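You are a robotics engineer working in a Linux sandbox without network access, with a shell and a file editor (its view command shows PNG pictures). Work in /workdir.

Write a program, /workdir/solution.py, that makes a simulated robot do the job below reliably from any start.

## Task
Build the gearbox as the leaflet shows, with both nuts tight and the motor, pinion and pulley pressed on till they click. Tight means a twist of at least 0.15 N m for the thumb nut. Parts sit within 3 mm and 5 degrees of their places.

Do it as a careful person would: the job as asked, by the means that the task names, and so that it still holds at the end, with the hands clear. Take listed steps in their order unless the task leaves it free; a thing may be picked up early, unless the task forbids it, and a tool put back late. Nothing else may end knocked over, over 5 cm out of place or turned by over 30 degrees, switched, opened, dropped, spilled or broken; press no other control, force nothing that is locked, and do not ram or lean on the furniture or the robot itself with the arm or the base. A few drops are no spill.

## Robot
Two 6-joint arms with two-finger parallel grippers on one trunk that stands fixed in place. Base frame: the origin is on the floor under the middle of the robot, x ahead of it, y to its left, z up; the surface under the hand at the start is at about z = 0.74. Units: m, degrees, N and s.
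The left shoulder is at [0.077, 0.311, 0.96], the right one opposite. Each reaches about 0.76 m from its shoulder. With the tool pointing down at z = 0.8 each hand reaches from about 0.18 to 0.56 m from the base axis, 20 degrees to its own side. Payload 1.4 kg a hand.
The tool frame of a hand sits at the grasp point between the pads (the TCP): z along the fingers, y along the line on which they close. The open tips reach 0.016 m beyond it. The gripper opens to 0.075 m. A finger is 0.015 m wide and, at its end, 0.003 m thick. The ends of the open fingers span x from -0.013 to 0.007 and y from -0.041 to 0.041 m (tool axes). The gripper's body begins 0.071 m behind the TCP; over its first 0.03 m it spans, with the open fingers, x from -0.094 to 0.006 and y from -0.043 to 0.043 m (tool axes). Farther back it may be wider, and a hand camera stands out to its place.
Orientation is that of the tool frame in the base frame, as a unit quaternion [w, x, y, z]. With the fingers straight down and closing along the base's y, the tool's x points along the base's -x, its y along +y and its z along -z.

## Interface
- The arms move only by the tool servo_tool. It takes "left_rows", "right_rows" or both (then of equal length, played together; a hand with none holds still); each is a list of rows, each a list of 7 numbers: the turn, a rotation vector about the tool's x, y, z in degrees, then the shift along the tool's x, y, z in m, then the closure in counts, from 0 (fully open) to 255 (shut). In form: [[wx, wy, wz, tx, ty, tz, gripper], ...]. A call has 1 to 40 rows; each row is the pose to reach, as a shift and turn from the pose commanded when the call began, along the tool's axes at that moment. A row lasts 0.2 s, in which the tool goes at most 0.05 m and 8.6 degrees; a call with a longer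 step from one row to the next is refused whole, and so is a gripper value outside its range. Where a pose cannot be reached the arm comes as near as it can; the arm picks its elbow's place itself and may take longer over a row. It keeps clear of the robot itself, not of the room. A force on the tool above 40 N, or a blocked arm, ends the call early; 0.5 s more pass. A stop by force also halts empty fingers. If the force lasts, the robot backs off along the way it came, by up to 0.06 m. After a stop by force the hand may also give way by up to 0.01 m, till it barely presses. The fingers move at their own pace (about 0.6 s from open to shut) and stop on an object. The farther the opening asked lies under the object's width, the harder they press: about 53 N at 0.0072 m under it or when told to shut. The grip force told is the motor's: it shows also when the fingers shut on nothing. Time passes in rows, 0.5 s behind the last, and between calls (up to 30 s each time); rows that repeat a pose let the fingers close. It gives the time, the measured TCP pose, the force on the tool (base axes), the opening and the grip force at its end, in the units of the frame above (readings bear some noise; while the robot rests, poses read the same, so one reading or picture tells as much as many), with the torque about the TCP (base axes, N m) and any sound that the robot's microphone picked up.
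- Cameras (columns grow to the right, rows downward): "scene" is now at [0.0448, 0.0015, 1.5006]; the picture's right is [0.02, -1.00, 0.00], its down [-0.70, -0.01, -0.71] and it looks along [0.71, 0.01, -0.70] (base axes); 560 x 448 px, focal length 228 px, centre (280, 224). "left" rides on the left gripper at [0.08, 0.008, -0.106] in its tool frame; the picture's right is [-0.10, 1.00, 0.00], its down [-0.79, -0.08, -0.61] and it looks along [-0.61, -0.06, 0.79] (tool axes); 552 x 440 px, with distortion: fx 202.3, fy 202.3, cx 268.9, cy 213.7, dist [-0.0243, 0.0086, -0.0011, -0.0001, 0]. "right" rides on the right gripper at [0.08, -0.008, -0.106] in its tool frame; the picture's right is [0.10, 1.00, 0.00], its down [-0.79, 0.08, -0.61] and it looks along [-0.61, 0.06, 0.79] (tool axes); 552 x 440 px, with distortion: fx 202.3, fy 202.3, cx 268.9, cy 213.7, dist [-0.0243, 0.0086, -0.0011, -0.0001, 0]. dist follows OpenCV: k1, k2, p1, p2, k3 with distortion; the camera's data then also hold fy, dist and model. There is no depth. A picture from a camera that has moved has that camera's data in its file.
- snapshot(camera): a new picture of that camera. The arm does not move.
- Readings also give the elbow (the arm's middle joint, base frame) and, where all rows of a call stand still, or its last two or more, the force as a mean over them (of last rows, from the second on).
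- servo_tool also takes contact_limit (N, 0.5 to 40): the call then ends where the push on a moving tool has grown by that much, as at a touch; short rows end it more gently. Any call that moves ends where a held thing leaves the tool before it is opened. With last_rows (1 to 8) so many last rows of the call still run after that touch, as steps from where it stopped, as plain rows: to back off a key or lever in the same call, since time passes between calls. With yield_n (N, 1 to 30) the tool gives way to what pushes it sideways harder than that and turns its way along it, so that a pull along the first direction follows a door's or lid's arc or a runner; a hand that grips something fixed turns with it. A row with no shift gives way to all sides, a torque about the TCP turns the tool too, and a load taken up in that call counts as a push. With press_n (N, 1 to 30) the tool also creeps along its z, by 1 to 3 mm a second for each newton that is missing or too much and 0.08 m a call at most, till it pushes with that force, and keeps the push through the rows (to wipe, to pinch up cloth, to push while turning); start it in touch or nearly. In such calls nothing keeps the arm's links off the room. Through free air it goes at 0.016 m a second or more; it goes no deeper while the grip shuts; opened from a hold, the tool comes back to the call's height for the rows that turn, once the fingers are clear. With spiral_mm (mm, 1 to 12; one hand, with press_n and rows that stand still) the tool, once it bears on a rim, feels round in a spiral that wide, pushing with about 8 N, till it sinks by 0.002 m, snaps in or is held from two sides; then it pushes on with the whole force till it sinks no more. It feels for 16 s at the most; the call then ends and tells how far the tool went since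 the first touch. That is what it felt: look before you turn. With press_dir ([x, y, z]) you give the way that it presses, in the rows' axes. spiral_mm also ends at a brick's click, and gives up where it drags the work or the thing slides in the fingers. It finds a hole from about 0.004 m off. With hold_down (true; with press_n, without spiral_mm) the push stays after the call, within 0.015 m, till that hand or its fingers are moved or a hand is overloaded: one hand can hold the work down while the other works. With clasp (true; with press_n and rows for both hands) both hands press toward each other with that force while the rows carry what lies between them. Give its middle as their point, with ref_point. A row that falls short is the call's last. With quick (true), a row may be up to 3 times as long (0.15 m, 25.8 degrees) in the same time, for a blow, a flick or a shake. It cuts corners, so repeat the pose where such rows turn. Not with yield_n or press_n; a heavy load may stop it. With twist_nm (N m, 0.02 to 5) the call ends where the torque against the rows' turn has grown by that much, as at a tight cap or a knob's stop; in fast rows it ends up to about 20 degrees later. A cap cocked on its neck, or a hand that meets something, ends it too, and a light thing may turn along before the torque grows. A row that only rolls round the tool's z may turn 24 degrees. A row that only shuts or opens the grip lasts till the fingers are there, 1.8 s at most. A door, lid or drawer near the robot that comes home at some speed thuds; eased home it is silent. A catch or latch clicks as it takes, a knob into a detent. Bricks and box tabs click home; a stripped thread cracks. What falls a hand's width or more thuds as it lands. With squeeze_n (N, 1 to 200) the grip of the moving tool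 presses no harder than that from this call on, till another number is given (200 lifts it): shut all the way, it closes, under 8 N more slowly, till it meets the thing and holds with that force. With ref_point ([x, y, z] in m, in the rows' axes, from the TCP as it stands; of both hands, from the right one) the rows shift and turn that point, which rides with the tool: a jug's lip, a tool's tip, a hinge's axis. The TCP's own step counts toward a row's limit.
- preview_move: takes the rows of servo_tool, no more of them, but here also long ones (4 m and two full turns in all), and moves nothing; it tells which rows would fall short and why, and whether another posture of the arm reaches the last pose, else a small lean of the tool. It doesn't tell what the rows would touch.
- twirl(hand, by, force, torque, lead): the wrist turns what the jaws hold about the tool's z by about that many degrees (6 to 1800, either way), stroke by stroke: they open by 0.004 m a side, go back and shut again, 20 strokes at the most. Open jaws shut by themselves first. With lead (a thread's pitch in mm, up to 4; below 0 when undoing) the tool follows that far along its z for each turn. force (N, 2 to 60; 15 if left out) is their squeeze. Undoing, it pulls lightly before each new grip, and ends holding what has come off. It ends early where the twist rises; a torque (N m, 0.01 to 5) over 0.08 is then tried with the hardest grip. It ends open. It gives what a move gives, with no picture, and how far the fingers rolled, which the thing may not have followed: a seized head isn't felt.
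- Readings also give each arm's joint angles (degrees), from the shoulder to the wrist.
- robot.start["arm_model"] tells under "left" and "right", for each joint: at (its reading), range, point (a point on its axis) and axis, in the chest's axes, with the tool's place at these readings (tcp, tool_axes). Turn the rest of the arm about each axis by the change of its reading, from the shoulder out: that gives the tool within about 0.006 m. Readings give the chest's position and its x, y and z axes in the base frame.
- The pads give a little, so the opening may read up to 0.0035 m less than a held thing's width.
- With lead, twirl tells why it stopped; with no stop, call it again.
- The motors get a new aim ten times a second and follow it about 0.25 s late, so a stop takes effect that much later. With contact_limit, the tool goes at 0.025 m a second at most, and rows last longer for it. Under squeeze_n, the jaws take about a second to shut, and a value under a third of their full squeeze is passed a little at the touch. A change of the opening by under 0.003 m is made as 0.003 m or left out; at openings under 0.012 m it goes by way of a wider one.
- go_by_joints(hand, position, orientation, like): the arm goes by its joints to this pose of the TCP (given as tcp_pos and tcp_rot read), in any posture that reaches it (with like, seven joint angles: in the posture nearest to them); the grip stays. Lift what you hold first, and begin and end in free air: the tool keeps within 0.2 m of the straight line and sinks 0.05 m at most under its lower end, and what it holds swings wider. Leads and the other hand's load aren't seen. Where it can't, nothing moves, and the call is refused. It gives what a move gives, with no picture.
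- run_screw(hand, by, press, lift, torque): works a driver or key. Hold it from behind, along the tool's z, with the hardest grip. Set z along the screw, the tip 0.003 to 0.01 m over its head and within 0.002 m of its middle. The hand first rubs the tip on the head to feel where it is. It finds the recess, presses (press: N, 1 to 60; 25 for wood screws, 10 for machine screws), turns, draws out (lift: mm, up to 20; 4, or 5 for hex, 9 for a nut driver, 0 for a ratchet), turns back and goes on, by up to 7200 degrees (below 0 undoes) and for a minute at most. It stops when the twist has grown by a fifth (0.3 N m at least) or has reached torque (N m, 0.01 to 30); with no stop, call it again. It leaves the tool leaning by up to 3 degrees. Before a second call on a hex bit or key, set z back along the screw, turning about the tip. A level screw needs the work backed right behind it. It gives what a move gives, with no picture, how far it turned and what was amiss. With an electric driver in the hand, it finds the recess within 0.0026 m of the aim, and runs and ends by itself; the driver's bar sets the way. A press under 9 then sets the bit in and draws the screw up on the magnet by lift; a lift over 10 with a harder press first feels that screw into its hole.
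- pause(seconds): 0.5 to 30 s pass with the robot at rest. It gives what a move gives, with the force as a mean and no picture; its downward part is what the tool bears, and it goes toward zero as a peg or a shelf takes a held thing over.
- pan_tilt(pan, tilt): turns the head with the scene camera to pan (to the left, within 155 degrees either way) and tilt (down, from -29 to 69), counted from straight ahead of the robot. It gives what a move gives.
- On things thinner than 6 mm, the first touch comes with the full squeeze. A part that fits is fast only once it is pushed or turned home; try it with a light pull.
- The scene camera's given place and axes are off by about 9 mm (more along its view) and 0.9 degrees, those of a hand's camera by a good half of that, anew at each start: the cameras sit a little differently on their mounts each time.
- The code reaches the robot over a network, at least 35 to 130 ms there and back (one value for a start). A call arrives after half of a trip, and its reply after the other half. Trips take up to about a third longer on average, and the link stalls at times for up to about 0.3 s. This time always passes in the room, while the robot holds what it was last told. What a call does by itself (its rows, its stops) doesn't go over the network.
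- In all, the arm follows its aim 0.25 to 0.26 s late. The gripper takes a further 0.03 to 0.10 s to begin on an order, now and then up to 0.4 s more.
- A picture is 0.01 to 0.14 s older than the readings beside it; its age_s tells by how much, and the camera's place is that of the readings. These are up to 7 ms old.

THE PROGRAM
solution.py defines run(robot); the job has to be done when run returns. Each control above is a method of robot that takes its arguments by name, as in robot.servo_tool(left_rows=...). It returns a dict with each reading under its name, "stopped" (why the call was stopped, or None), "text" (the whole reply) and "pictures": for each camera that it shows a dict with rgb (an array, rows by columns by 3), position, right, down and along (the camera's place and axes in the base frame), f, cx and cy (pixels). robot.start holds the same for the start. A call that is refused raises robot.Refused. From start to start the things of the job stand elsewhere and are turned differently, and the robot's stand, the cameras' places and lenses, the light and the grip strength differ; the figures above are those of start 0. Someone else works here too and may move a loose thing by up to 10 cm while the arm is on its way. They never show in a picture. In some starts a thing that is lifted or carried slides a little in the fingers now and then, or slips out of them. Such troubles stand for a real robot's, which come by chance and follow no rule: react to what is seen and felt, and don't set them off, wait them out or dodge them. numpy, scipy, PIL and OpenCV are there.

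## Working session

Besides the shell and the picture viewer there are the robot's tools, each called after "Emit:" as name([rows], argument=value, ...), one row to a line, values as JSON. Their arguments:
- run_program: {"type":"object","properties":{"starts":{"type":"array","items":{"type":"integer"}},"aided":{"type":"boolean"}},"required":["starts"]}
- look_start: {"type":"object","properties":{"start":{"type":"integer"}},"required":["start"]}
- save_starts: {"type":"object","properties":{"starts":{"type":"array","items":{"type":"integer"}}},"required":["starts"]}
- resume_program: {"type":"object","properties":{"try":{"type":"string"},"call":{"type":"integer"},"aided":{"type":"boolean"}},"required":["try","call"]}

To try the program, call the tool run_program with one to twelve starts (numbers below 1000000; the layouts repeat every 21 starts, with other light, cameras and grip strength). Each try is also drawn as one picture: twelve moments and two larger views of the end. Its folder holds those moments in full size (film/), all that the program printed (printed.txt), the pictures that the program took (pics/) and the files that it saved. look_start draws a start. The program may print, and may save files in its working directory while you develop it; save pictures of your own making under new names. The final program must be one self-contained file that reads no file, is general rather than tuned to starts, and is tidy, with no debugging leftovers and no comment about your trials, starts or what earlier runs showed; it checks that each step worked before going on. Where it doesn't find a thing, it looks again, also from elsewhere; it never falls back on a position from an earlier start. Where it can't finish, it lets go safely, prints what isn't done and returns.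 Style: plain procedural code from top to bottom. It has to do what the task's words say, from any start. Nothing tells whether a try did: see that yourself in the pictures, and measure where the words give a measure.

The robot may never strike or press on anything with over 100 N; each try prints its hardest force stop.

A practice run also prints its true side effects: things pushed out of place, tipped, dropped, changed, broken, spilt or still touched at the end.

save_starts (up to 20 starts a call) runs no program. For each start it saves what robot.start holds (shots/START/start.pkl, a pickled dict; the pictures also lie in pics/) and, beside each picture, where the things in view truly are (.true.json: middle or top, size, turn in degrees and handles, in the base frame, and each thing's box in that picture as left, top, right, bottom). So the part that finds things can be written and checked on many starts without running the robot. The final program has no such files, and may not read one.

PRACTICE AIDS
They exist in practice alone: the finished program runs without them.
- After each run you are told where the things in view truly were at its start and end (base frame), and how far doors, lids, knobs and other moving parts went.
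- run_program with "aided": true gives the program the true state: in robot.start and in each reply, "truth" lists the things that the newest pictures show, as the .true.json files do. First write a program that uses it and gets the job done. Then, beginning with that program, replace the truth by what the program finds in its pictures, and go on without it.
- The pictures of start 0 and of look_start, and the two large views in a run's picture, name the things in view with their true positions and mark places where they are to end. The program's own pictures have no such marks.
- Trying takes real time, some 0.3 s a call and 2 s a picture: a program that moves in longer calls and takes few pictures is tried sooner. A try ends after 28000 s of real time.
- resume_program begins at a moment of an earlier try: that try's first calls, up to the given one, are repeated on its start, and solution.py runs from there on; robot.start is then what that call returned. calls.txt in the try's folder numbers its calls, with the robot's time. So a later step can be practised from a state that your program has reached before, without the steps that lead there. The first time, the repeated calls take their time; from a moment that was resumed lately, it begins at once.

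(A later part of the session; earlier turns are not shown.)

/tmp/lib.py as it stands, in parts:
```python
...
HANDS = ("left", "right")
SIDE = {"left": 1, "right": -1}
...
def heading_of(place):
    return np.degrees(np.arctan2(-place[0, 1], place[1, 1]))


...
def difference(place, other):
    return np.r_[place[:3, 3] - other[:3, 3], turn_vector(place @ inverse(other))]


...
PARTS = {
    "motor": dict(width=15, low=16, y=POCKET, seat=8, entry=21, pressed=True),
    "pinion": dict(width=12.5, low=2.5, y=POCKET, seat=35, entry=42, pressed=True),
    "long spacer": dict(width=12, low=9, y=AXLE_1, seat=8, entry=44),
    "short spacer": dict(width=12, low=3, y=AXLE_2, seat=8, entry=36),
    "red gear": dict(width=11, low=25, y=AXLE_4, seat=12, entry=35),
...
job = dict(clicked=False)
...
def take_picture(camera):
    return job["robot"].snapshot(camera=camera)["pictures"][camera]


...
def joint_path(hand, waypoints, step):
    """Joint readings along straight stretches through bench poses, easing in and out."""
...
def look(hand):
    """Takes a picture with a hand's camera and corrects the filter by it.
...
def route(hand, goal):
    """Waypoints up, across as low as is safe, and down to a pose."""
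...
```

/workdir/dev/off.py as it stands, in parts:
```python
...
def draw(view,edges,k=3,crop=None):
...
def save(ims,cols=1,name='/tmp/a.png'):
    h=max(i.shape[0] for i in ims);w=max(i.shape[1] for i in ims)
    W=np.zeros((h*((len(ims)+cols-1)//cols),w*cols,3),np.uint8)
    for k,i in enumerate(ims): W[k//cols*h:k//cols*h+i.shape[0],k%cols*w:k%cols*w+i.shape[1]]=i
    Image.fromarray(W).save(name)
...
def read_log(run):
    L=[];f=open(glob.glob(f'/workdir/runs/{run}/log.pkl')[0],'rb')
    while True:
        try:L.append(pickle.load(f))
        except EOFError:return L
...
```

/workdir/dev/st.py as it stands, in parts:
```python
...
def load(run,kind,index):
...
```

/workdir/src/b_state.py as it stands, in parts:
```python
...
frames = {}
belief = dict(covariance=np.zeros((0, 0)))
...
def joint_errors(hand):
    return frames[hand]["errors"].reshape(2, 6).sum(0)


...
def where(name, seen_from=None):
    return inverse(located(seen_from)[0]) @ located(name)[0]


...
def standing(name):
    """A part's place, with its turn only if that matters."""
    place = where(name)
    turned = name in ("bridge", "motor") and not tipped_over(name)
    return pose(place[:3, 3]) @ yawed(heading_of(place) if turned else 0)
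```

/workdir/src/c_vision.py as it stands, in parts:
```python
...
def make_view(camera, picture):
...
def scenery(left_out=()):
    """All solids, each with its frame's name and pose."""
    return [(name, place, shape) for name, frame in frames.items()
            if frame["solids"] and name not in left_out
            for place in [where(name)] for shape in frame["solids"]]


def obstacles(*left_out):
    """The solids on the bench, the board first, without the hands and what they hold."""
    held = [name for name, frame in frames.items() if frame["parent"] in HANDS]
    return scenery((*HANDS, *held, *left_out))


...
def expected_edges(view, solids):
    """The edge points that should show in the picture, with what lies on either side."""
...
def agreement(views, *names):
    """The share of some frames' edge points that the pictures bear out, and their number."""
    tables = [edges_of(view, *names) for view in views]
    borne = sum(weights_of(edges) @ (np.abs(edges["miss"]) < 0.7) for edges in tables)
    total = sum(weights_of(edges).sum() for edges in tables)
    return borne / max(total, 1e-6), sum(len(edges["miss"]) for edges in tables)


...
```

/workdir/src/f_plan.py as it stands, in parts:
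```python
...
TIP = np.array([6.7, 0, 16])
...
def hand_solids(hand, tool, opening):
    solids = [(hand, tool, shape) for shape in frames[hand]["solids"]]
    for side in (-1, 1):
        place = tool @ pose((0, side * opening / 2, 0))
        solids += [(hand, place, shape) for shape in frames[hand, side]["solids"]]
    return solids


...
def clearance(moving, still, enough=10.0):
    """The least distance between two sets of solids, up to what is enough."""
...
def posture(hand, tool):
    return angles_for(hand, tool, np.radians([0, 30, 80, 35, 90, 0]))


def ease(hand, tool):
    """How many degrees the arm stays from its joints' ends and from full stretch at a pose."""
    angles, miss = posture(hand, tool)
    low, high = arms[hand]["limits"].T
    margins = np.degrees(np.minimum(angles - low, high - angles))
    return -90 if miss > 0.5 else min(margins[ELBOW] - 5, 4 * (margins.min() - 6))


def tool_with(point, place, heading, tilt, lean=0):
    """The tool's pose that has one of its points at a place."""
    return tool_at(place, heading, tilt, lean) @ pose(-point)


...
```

```bash
cd /workdir/dev; cat > s9.py <<'E'
from st import *
print(load('013_start14','fit_part',253)); print(where('bridge')[:3,3],heading_of(where('bridge')), where('base')[:3,3], heading_of(where('base')))
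for h in HANDS:
  print(h,np.degrees(joint_errors(h)))
  for tilt in (45,52):
    for off_ in (0,15):
      print(tilt,off_,[ (lean,int(ease(h,standing('bridge')@tool_with(TIP,(0,SIDE[h]*off_,-3),-90*SIDE[h],tilt,lean*SIDE[h]))), round(clearance(hand_solids(h,standing('bridge')@tool_with(TIP,(0,SIDE[h]*off_,-3),-90*SIDE[h],tilt,lean*SIDE[h]),32),obstacles('bridge'),9),1)) for lean in (14,17,20,23,26,30)])
print(load('013_start17','fit_part',261)); print(where('bridge')[:3,3],heading_of(where('bridge')), where('base')[:3,3], heading_of(where('base')))
for h in HANDS:
  print(h,np.degrees(joint_errors(h)))
  for tilt in (45,52):
      print(tilt,[ (lean,int(ease(h,standing('bridge')@tool_with(TIP,(0,0,-3),-90*SIDE[h],tilt,lean*SIDE[h])))) for lean in (14,17,20,23,26,30)])
i,a=load('013_start17','travel',261);h,goal=a[:2];print(i,h,goal[:3,3],where(h)[:3,3],heading_of(where(h)))
w=route(h,goal)
for t in w: print(t[:3,3],'%.0f %.0f'%(heading_of(t),ease(h,t)),np.degrees(posture(h,t)[0]).round())
p=joint_path(h,w,30);print(np.degrees(p).round())
E
python3 s9.py | cut -c1-220; grep -a -A12 "===== bridge" ../runs/013_start17/dev.txt | cut -c1-200 | head -24
```

```text
(253, ('bridge',))
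[100.33   2.47   9.8 ] -0.013137185648834976 [-550.07  -26.73 -765.68] 2.004740580201504
left [ 1.37  1.29 -1.45 -3.44 -0.18  2.68]
45 0 [(14, -90, np.float64(2.2)), (17, -90, np.float64(1.3)), (20, -90, np.float64(0.3)), (23, 4, np.float64(-0.6)), (26, 18, np.float64(-1.5)), (30, 29, np.float64(-2.6))]
45 15 [(14, -90, np.float64(2.2)), (17, -90, np.float64(1.3)), (20, -90, np.float64(0.3)), (23, 10, np.float64(-0.6)), (26, 21, np.float64(-1.5)), (30, 32, np.float64(-2.6))]
52 0 [(14, -90, np.float64(2.2)), (17, -90, np.float64(1.3)), (20, -90, np.float64(0.3)), (23, 10, np.float64(-0.6)), (26, 21, np.float64(-1.5)), (30, 30, np.float64(-2.6))]
52 15 [(14, -90, np.float64(2.2)), (17, -90, np.float64(1.3)), (20, -90, np.float64(0.3)), (23, 13, np.float64(-0.6)), (26, 23, np.float64(-1.5)), (30, 32, np.float64(-2.6))]
right [-2.49  0.63  0.21 -0.03 -0.75  1.85]
45 0 [(14, -90, np.float64(2.2)), (17, -90, np.float64(1.3)), (20, -90, np.float64(0.3)), (23, 7, np.float64(-0.6)), (26, 18, np.float64(-1.5)), (30, 28, np.float64(-2.6))]
45 15 [(14, -90, np.float64(2.2)), (17, -90, np.float64(1.3)), (20, -90, np.float64(0.3)), (23, 14, np.float64(-0.6)), (26, 23, np.float64(-1.5)), (30, 32, np.float64(-2.6))]
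52 0 [(14, -90, np.float64(2.2)), (17, -90, np.float64(1.3)), (20, 1, np.float64(0.3)), (23, 15, np.float64(-0.6)), (26, 23, np.float64(-1.5)), (30, 31, np.float64(-2.6))]
52 15 [(14, -90, np.float64(2.2)), (17, -90, np.float64(1.3)), (20, 9, np.float64(0.3)), (23, 19, np.float64(-0.6)), (26, 27, np.float64(-1.5)), (30, 34, np.float64(-2.6))]
(261, ('bridge',))
[100.27   2.4    9.78] -0.03175743987517436 [-535.01  -18.11 -769.73] 0.35843869950445906
left [ 0.04  0.11  0.28  0.03 -1.26 -0.63]
45 [(14, -90), (17, 1), (20, 17), (23, 26), (26, 33), (30, 40)]
52 [(14, -90), (17, 10), (20, 21), (23, 28), (26, 34), (30, 41)]
right [ 0.58  1.89 -0.41  1.01  3.43 -0.96]
45 [(14, -90), (17, -90), (20, -20), (23, 14), (26, 24), (30, 32)]
52 [(14, -90), (17, -90), (20, 11), (23, 21), (26, 28), (30, 35)]
261 left [81.1   8.99 59.45] [ -8.29  56.71 132.3 ] -4.806796608358336
[ -8.29  56.71 228.3 ] -5 46 [ 28.  32.  68.  40. 106.  18.]
[-75.33  91.25 157.61] -12 51 [ 27.  34.  74.  54. 102.  12.]
[-152.23  128.53  119.59] -21 57 [27. 36. 79. 67. 99.  6.]
[-228.02  162.85  114.26] -28 8 [26. 39. 85. 80. 95.  0.]
[-292.53  189.52  137.24] -30 -45 [25. 41. 90. 93. 91. -6.]
[-337.71  205.42  180.61] -26 -97 [ 25.  43.  96. 106.  88. -12.]
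[-358.73  209.23  234.12] -18 -150 [ 24.  45. 102. 119.  84. -18.]
[-354.42  201.5   286.72] -5 -203 [ 24.  48. 107. 133.  80. -24.]
[-327.41  184.36  328.02] 8 -255 [ 23.  50. 113. 146.  77. -30.]
[-283.6   161.09  349.73] 18 -308 [ 22.  52. 118. 159.  73. -36.]
[-231.34  135.62  346.69] 25 -423 [  22.   54.  124. -188.   69.  -42.]
[-180.22  111.85  317.51] 29 -371 [  21.   57.  130. -175.   66.  -48.]
[-139.73   93.19  264.72] 28 -318 [  20.   59.  135. -161.   62.  -55.]
[-117.96   82.03  194.37] 19 -265 [  20.   61.  141. -148.   58.  -61.]
[-120.41   79.51  115.18] -14 -212 [  19.   64.  146. -135.   55.  -67.]
[81.1   8.99 59.45] -90 25 [ 19.  66.  47.  32.  55. -67.]
[[ 28.  34.  86.  20. 106.  18.]
 [ 28.  34.  85.  22. 106.  18.]
 [ 28.  33.  82.  25. 106.  18.]
 [ 28.  32.  78.  30. 106.  18.]
 [ 28.  32.  74.  35. 106.  18.]
 [ 28.  32.  71.  40. 105.  18.]
 [ 28.  32.  70.  44. 105.  17.]
 [ 27.  32.  71.  47. 104.  15.]
 [ 27.  33.  72.  51. 103.  14.]
 [ 27.  34.  73.  54. 102.  12.]
 [ 27.  34.  75.  57. 101.  11.]
 [ 27.  35.  76.  61. 100.   9.]
 [ 27.  36.  77.  64.  99.   8.]
 [ 27.  36.  79.  67.  98.   6.]
 [ 26.  37.  80.  71.  97.   5.]
 [ 26.  37.  81.  74.  97.   3.]
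 [ 26.  38.  83.  77.  96.   2.]
 [ 26.  39.  84.  80.  95.   0.]
 [ 26.  39.  86.  83.  94.  -1.]
 [ 26.  40.  87.  85.  93.  -3.]
 [ 25.  40.  88.  86.  92.  -4.]
 [ 25.  41.  90.  86.  91.  -6.]
 [ 25.  42.  91.  86.  90.  -7.]
 [ 25.  42.  92.  86.  89.  -9.]
 [ 25.  43.  94.  86.  88. -10.]
 [ 25.  43.  95.  86.  87. -12.]
 [ 25.  44.  97.  86.  87. -13.]
 [ 24.  45.  98.  86.  86. -15.]
 [ 24.  45.  99.  86.  85. -17.]
 [ 24.  46. 101.  86.  84. -18.]
 [ 24.  46. 102.  86.  83. -20.]
 [ 24.  47. 104.  86.  82. -21.]
 [ 24.  47. 105.  86.  81. -23.]
 [ 23.  48. 107.  86.  80. -24.]
 [ 23.  49. 108.  86.  79. -26.]
 [ 23.  49. 109.  86.  78. -27.]
 [ 23.  50. 111.  86.  77. -29.]
 [ 23.  50. 112.  86.  76. -30.]
 [ 23.  51. 114.  86.  76. -32.]
 [ 23.  52. 115.  86.  75. -33.]
 [ 22.  52. 117.  86.  74. -35.]
 [ 22.  53. 118.  86.  73. -36.]
 [ 22.  53. 119.  86.  72. -38.]
 [ 22.  54. 121.  86.  71. -39.]
 [ 22.  54. 122.  86.  70. -41.]
 [ 22.  55. 124.  86.  69. -42.]
 [ 21.  56. 126.  86.  68. -44.]
 [ 21.  56. 128.  86.  67. -46.]
 [ 21.  57. 129.  86.  65. -48.]
 [ 21.  58. 131.  86.  64. -50.]
 [ 21.  59. 133.  86.  63. -52.]
 [ 20.  59. 135.  86.  62. -54.]
 [ 20.  60. 137.  86.  61. -56.]
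 [ 20.  61. 139.  86.  59. -58.]
 [ 20.  62. 141.  86.  58. -60.]
 [ 20.  62. 143.  86.  57. -62.]
 [ 19.  63. 144.  86.  56. -64.]
 [ 19.  62. 145.  86.  55. -66.]
 [ 19.  60. 146.  86.  55. -66.]
 [ 19.  57. 145.  86.  55. -67.]
 [ 19.  54. 145.  86.  55. -67.]
 [ 19.  50. 144.  86.  55. -67.]
 [ 19.  48. 142.  86.  55. -67.]
 [ 19.  45. 140.  86.  55. -67.]
 [ 19.  43. 138.  86.  55. -67.]
 [ 19.  41. 135.  86.  55. -67.]
 [ 19.  40. 132.  86.  55. -67.]
 [ 19.  39. 129.  86.  55. -67.]
 [ 19.  39. 125.  86.  55. -67.]
 [ 19.  39. 121.  86.  55. -67.]
 [ 19.  40. 116.  86.  55. -67.]
 [ 19.  41. 112.  86.  55. -67.]
 [ 19.  42. 106.  86.  55. -67.]
 [ 19.  44. 100.  86.  55. -67.]
 [ 19.  46.  94.  86.  55. -67.]
 [ 19.  48.  88.  86.  55. -67.]
 [ 19.  50.  82.  86.  55. -67.]
 [ 19.  53.  77.  86.  55. -67.]
 [ 19.  56.  70.  86.  55. -67.]
 [ 19.  59.  63.  86.  55. -67.]
 [ 19.  62.  56.  86.  55. -67.]
 [ 19.  65.  51.  86.  55. -67.]
 [ 19.  66.  48.  86.  55. -67.]
 [ 19.  66.  47.  86.  55. -67.]]
[261 461 2243] ===== bridge left tilt 48 -89.99999999999999 -90 True
[262 461 2258] STOP stopped in row 35 (left hand): the arm was blocked (arm near the robot's body); the commanded pose is now the measured one []
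[262 470 2258] FAILURE the left arm was stopped (stopped in row 35 (left hand): the arm was blocked (arm near the robot's body); the commanded pose is now the measured one) 
[262 470 2259]    plan value 25.0
[262 470 2259] ===== bridge left tilt 48 -89.99999999999999 -90 True
[265 480 2279]    watch (array([ -49.73, -183.57,  110.77]), np.float64(-35.0))
[270 488 2301]    settle [ 2.35  2.62 -0.46] [ 0.11 -0.02  0.21]
[271 490 2316]    settle [-0.08  1.55 -0.43] [0.06 0.12 0.24]
[271 490 2316] pick [100.26   2.41   9.78] off [ 0.08 -1.52  0.41]
[272 491 2326] gap 20.8 56.0
[275 498 2348]    watch (array([ -49.73, -183.57,  110.77]), np.float64(-35.0))
[277 498 2352]    held 1 [-0.17  4.27 21.17] tilt [ 0.57 -0.49] yaw 0.2 in hand [ 5.98 -0.89 12.56] 45.4 err [ 0.35  0.04 -0.31] tilt 1 yaw -90.0
[277 498 2352]    settle [ 0.17 -4.27 -1.17] [-0.5  -0.56 -0.22]
[278 500 2357]    settle [ 0.6  -1.03  5.31] [-0.3  -0.34 -0.44]
[279 502 2364]    settle [1.3  0.73 1.88] [-0.15 -0.3   0.3 ]
[281 505 2374]    down [-0.57  0.12 12.41] F [1.3, 0.4, 1.8] M [0.01, 0.06, 0.01] lead [ 0.09  0.91 -0.47 -0.02 -0.28 -0.02] gap 20.8 55.6
[282 506 2386]    seat [ 0.36 -0.02 -0.75] F [3.4, -0.8, 2.9] M [0.02, 0.01, -0.02] lead [-0.02  1.1   0.52  2.16  0.58  0.27] gap 20.8 55.9
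```

```bash
cd /workdir/dev; python3 m2.py 013_start17 3 3 '(200,130,350,260)' 398 400 406 407 2>&1 | tail -3; python3 - <<'E'
from off import *
L=read_log('013_start17')
for i in range(402,412):
    n,k,r,aim=L[i]
    if n=='servo_tool': print(i+1,len(k.get('right_rows',[])),r['clock'],r['right_tcp_pos'],r['right_finger_gap'],r['right_finger_force'],r['right_ft_force'],r['right_moment'],r['stopped'],r.get('heard'))
    else: print(i+1,n,k,[ (t['centre'],t['tilt']) for t in r.get('truth',[]) if t['name']=='thumb nut'])
E
```

```text
403 2 794.2 [0.4533, -0.1436, 0.7974] 0.0211 56.1 [0.6, 0.3, 1.4] [-0.08, -0.02, 0.0] None None
404 7 796.2 [0.4524, -0.1435, 0.8145] 0.0211 56.4 [-0.9, -1.0, -2.2] [0.01, -0.05, 0.02] None None
405 15 799.8 [0.5423, -0.0618, 0.8691] 0.0211 56.1 [1.5, 0.2, 1.8] [-0.02, 0.06, 0.01] None None
406 snapshot {'camera': 'right'} [([0.543, -0.062, 0.843], 1), ([0.545, 0.121, 0.825], 0)]
407 snapshot {'camera': 'left'} [([0.543, -0.062, 0.843], 1), ([0.545, 0.121, 0.825], 0)]
408 5 803.4 [0.5416, -0.0616, 0.8622] 0.0208 56.0 [0.9, -0.2, 0.4] [0.03, 0.03, 0.03] None None
409 5 805.1 [0.5418, -0.0639, 0.865] 0.0208 56.2 [-8.1, -3.8, 0.6] [0.03, -0.07, -0.01] None None
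410 5 806.7 [0.5436, -0.0618, 0.8707] 0.0208 55.3 [-0.1, 0.7, 1.4] [-0.01, 0.02, 0.02] None None
411 7 808.8 [0.5497, -0.0597, 0.863] 0.0 43.0 [0.6, -0.4, 2.1] [0.05, -0.07, 0.04] stopped in row 7 (right hand): the held thing left the tool; the commanded pose is now the measured one None
412 2 809.8 [0.5512, -0.0597, 0.8641] 0.0099 0.0 [-0.6, -0.2, -1.0] [0.0, -0.02, -0.03] None None
```

View /tmp/a.png

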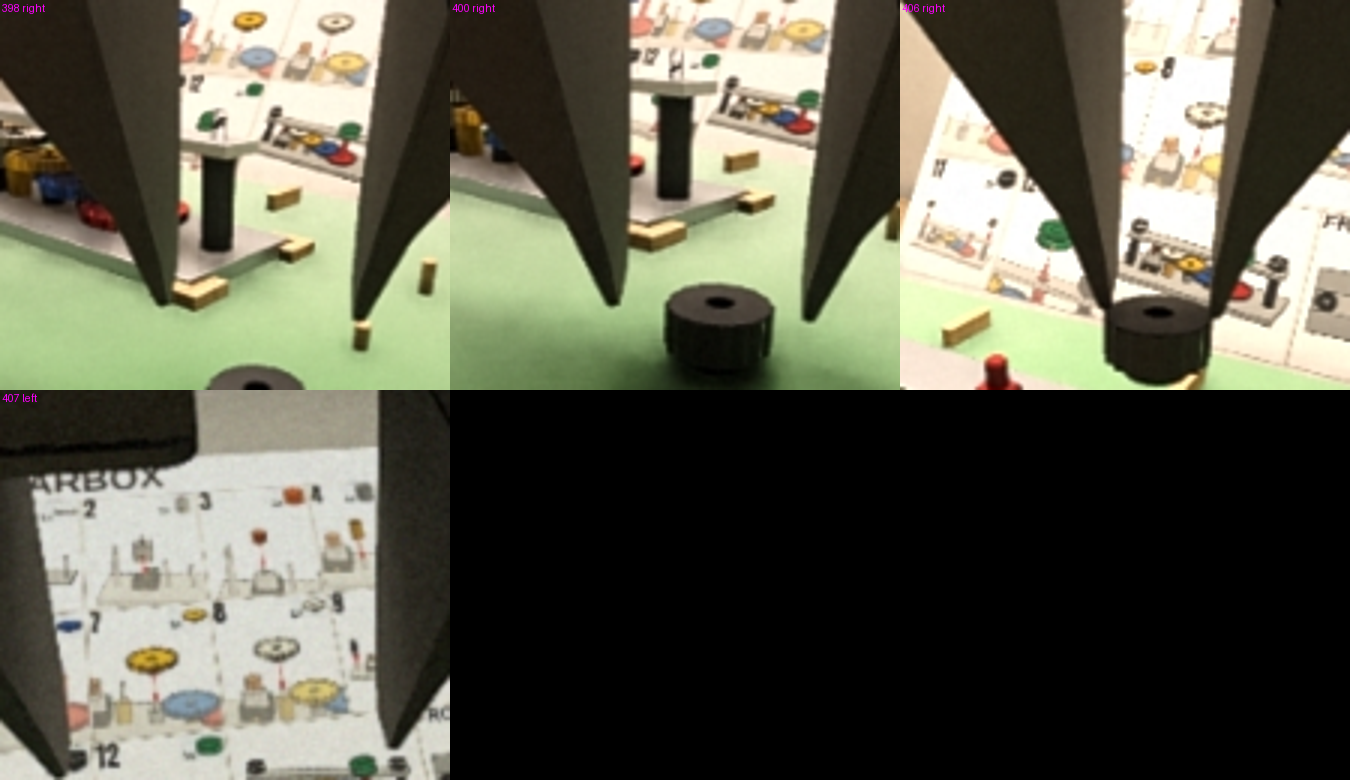

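```bash
cd /workdir/dev; cat > s10.py <<'E'
from st import *
import sys
run=sys.argv[1];ims=[]
for a in sys.argv[4:]:
    idx,crop=a.split(':');i,ar=load(run,'look',int(idx)-1);h=ar[0];v=look(h)
    print(i+1,h,v['sound'],[(n,'%.2f/%d'%agreement([v],n)) for n in ('board','plate',(h,-1),(h,1),*[n for n in PARTS if frames[n]['parent'] in HANDS])])
    ims.append(draw(v,v['edges'],int(sys.argv[3]),eval(crop)))
save(ims,int(sys.argv[2]))
E
python3 s10.py 013_start17 2 5 '400:(220,160,350,270)' '406:(220,160,350,270)' '407:(0,230,260,340)'
```

```text
400 right True [('board', '0.75/314'), ('plate', '0.87/64'), (('right', -1), '0.00/19'), (('right', 1), '0.00/20')]
406 right True [('board', '0.65/382'), ('plate', '0.93/134'), (('right', -1), '0.00/11'), (('right', 1), '0.32/11'), ('second nut', '0.42/45')]
407 left True [('board', '0.85/276'), ('plate', '0.77/133'), (('left', -1), '1.00/25'), (('left', 1), '0.87/23'), ('second nut', '0.87/28')]
```

View /tmp/a.png

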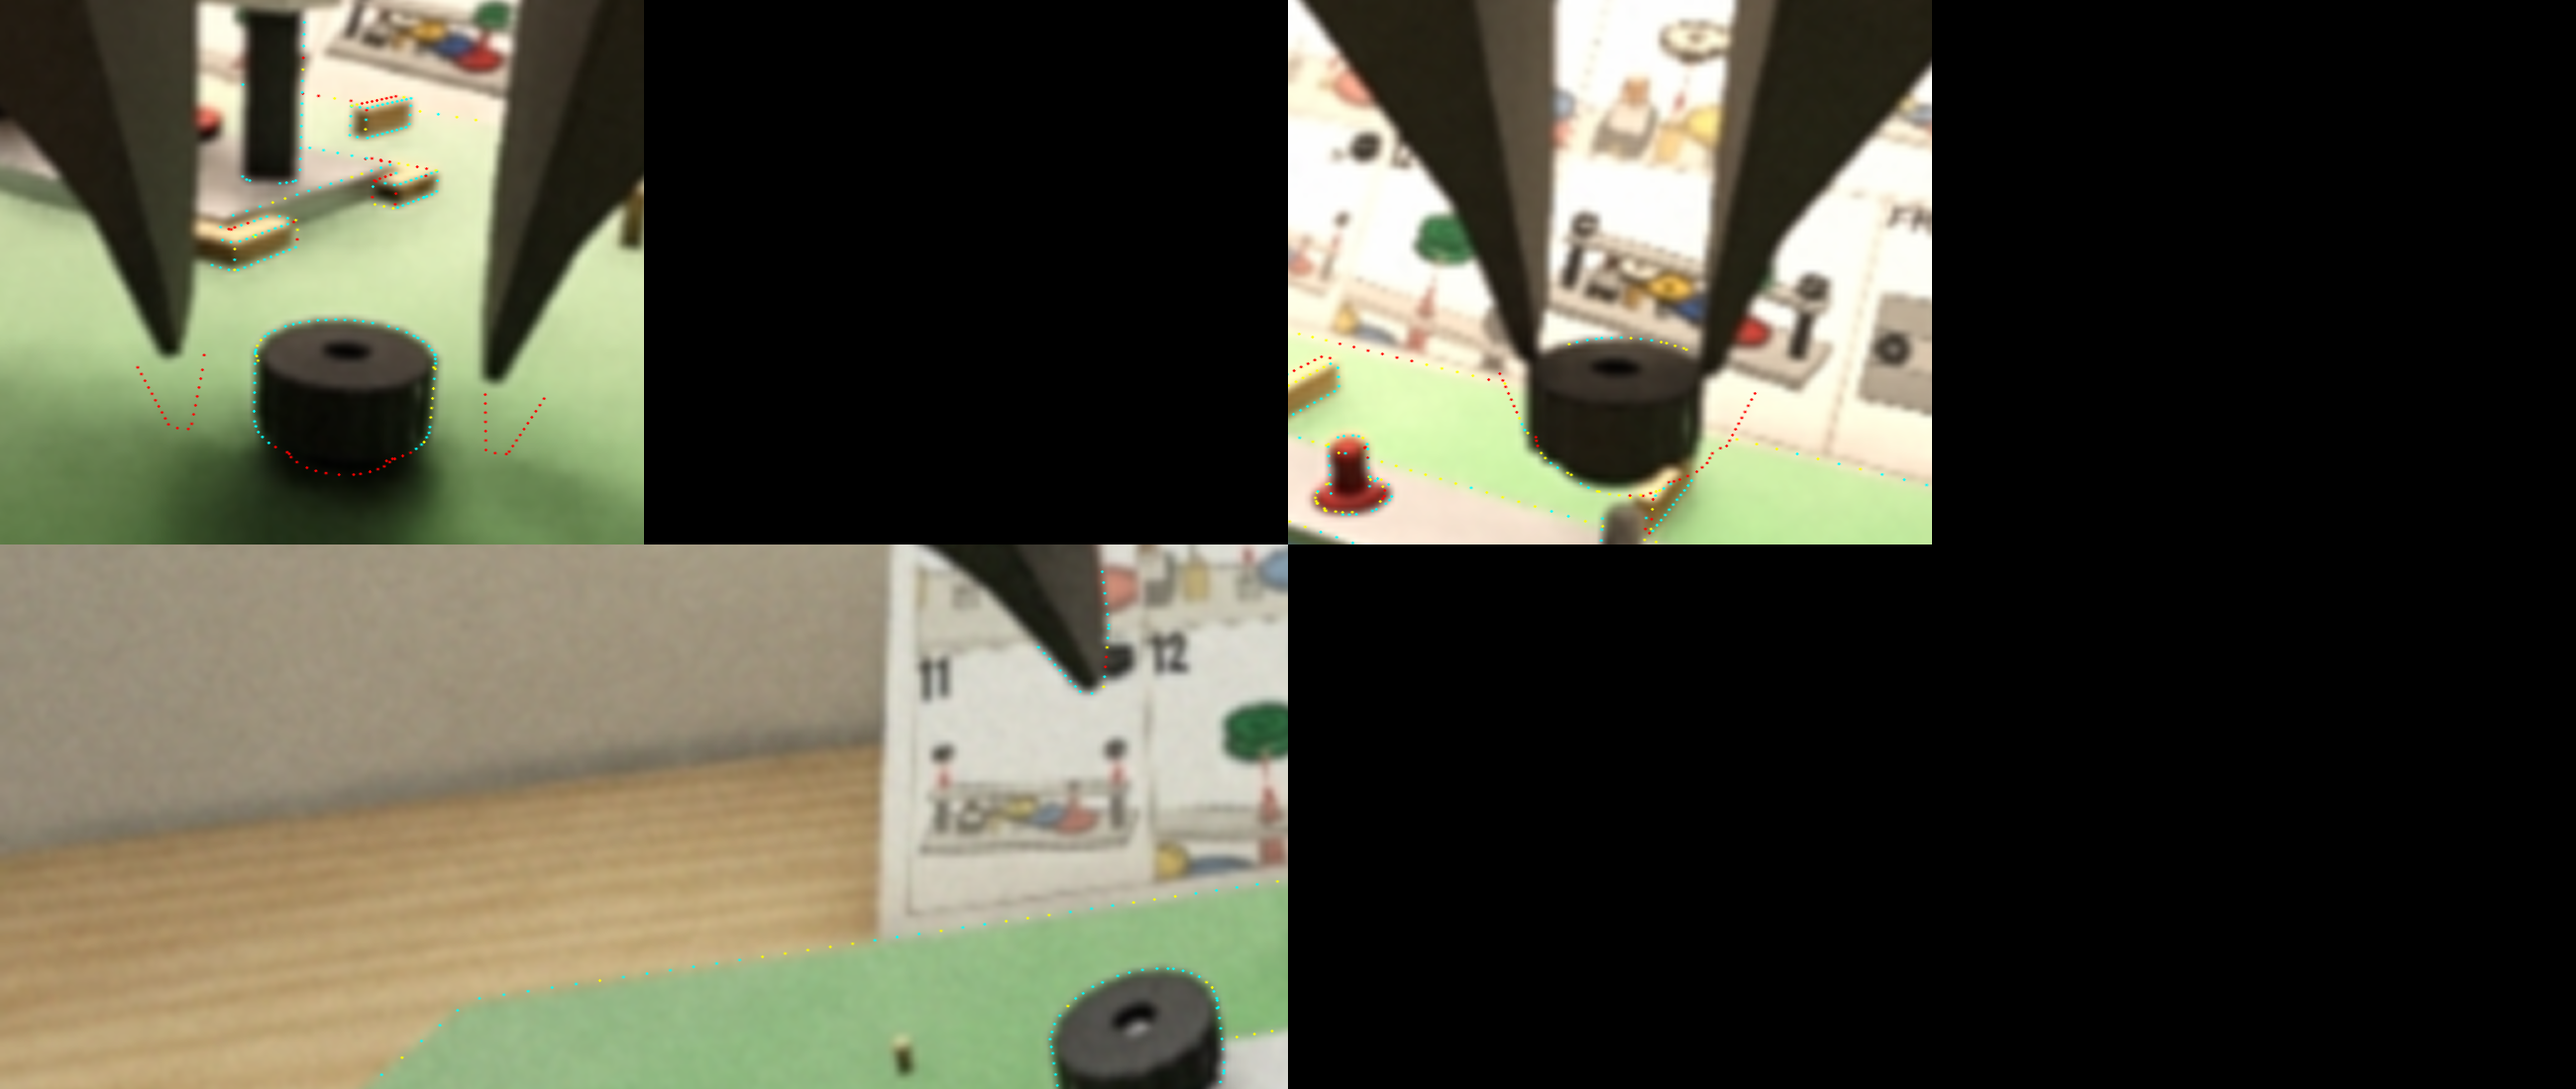

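```bash
cd /workdir/dev; cat > s11.py <<'E'
from st import *
import sys
run='013_start17';ims=[]
ST=pickle.load(open(f'/workdir/runs/{run}/states.pkl','rb'))[0]
idx=[s[1] for s in ST if s[0]=='look' and s[2][0]=='right'][:4];del ST
for n,i in enumerate(idx):
    i,ar=load(run,'look',i);h=ar[0]
    if n==0:
        v=make_view(h,off.take_picture(h));job['i']=i;e=expected_edges(v,scenery());ims.append(draw(v,e,2));m0=frames['right camera']['local']
    v=look(h)
    print(i+1,h,v['sound'],[(n,'%.2f/%d'%agreement([v],n)) for n in ('board','plate',(h,-1),(h,1))],difference(frames['right camera']['local'],m0)*[1,1,1,57,57,57],np.sqrt(np.diag(belief['covariance'])[frames['right camera']['slot']])*[1,1,1,57,57,57])
    if n==0: ims.append(draw(v,v['edges'],2))
save(ims,2)
E
python3 s11.py
```

```text
11 right True [('board', '0.62/343'), ('plate', '0.85/265'), (('right', -1), '0.13/24'), (('right', 1), '0.36/25')] [-2.59  3.65  3.56 -0.03 -0.02 -0.04] [1.4  0.95 1.47 0.36 0.37 0.35]
15 right True [('board', '0.67/213'), ('plate', '1.00/98'), (('right', -1), '0.13/24'), (('right', 1), '0.19/25')] [-2.6   3.32  3.67 -0.2   0.05 -0.03] [0.65 0.8  0.7  0.28 0.28 0.34]
      look failed right 0.02 (np.float64(0.43967868881035316), 550) [ 1.67 -0.24  0.19] 1.8062030148117163
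      look failed right 0.02 (np.float64(0.43864966270354594), 546) [0.52 0.2  0.09] 0.879117365004447
24 right True [('board', '0.63/235'), ('plate', '0.78/314'), (('right', -1), '0.21/24'), (('right', 1), '0.04/25')] [-2.67  3.42  4.41 -0.26 -0.03  0.02] [0.52 0.68 0.58 0.21 0.23 0.32]
36 right True [('board', '0.74/231'), ('plate', '0.84/312'), (('right', -1), '0.21/24'), (('right', 1), '0.04/25')] [-2.54  3.61  4.57 -0.2  -0.1   0.07] [0.5  0.66 0.56 0.19 0.22 0.32]
```

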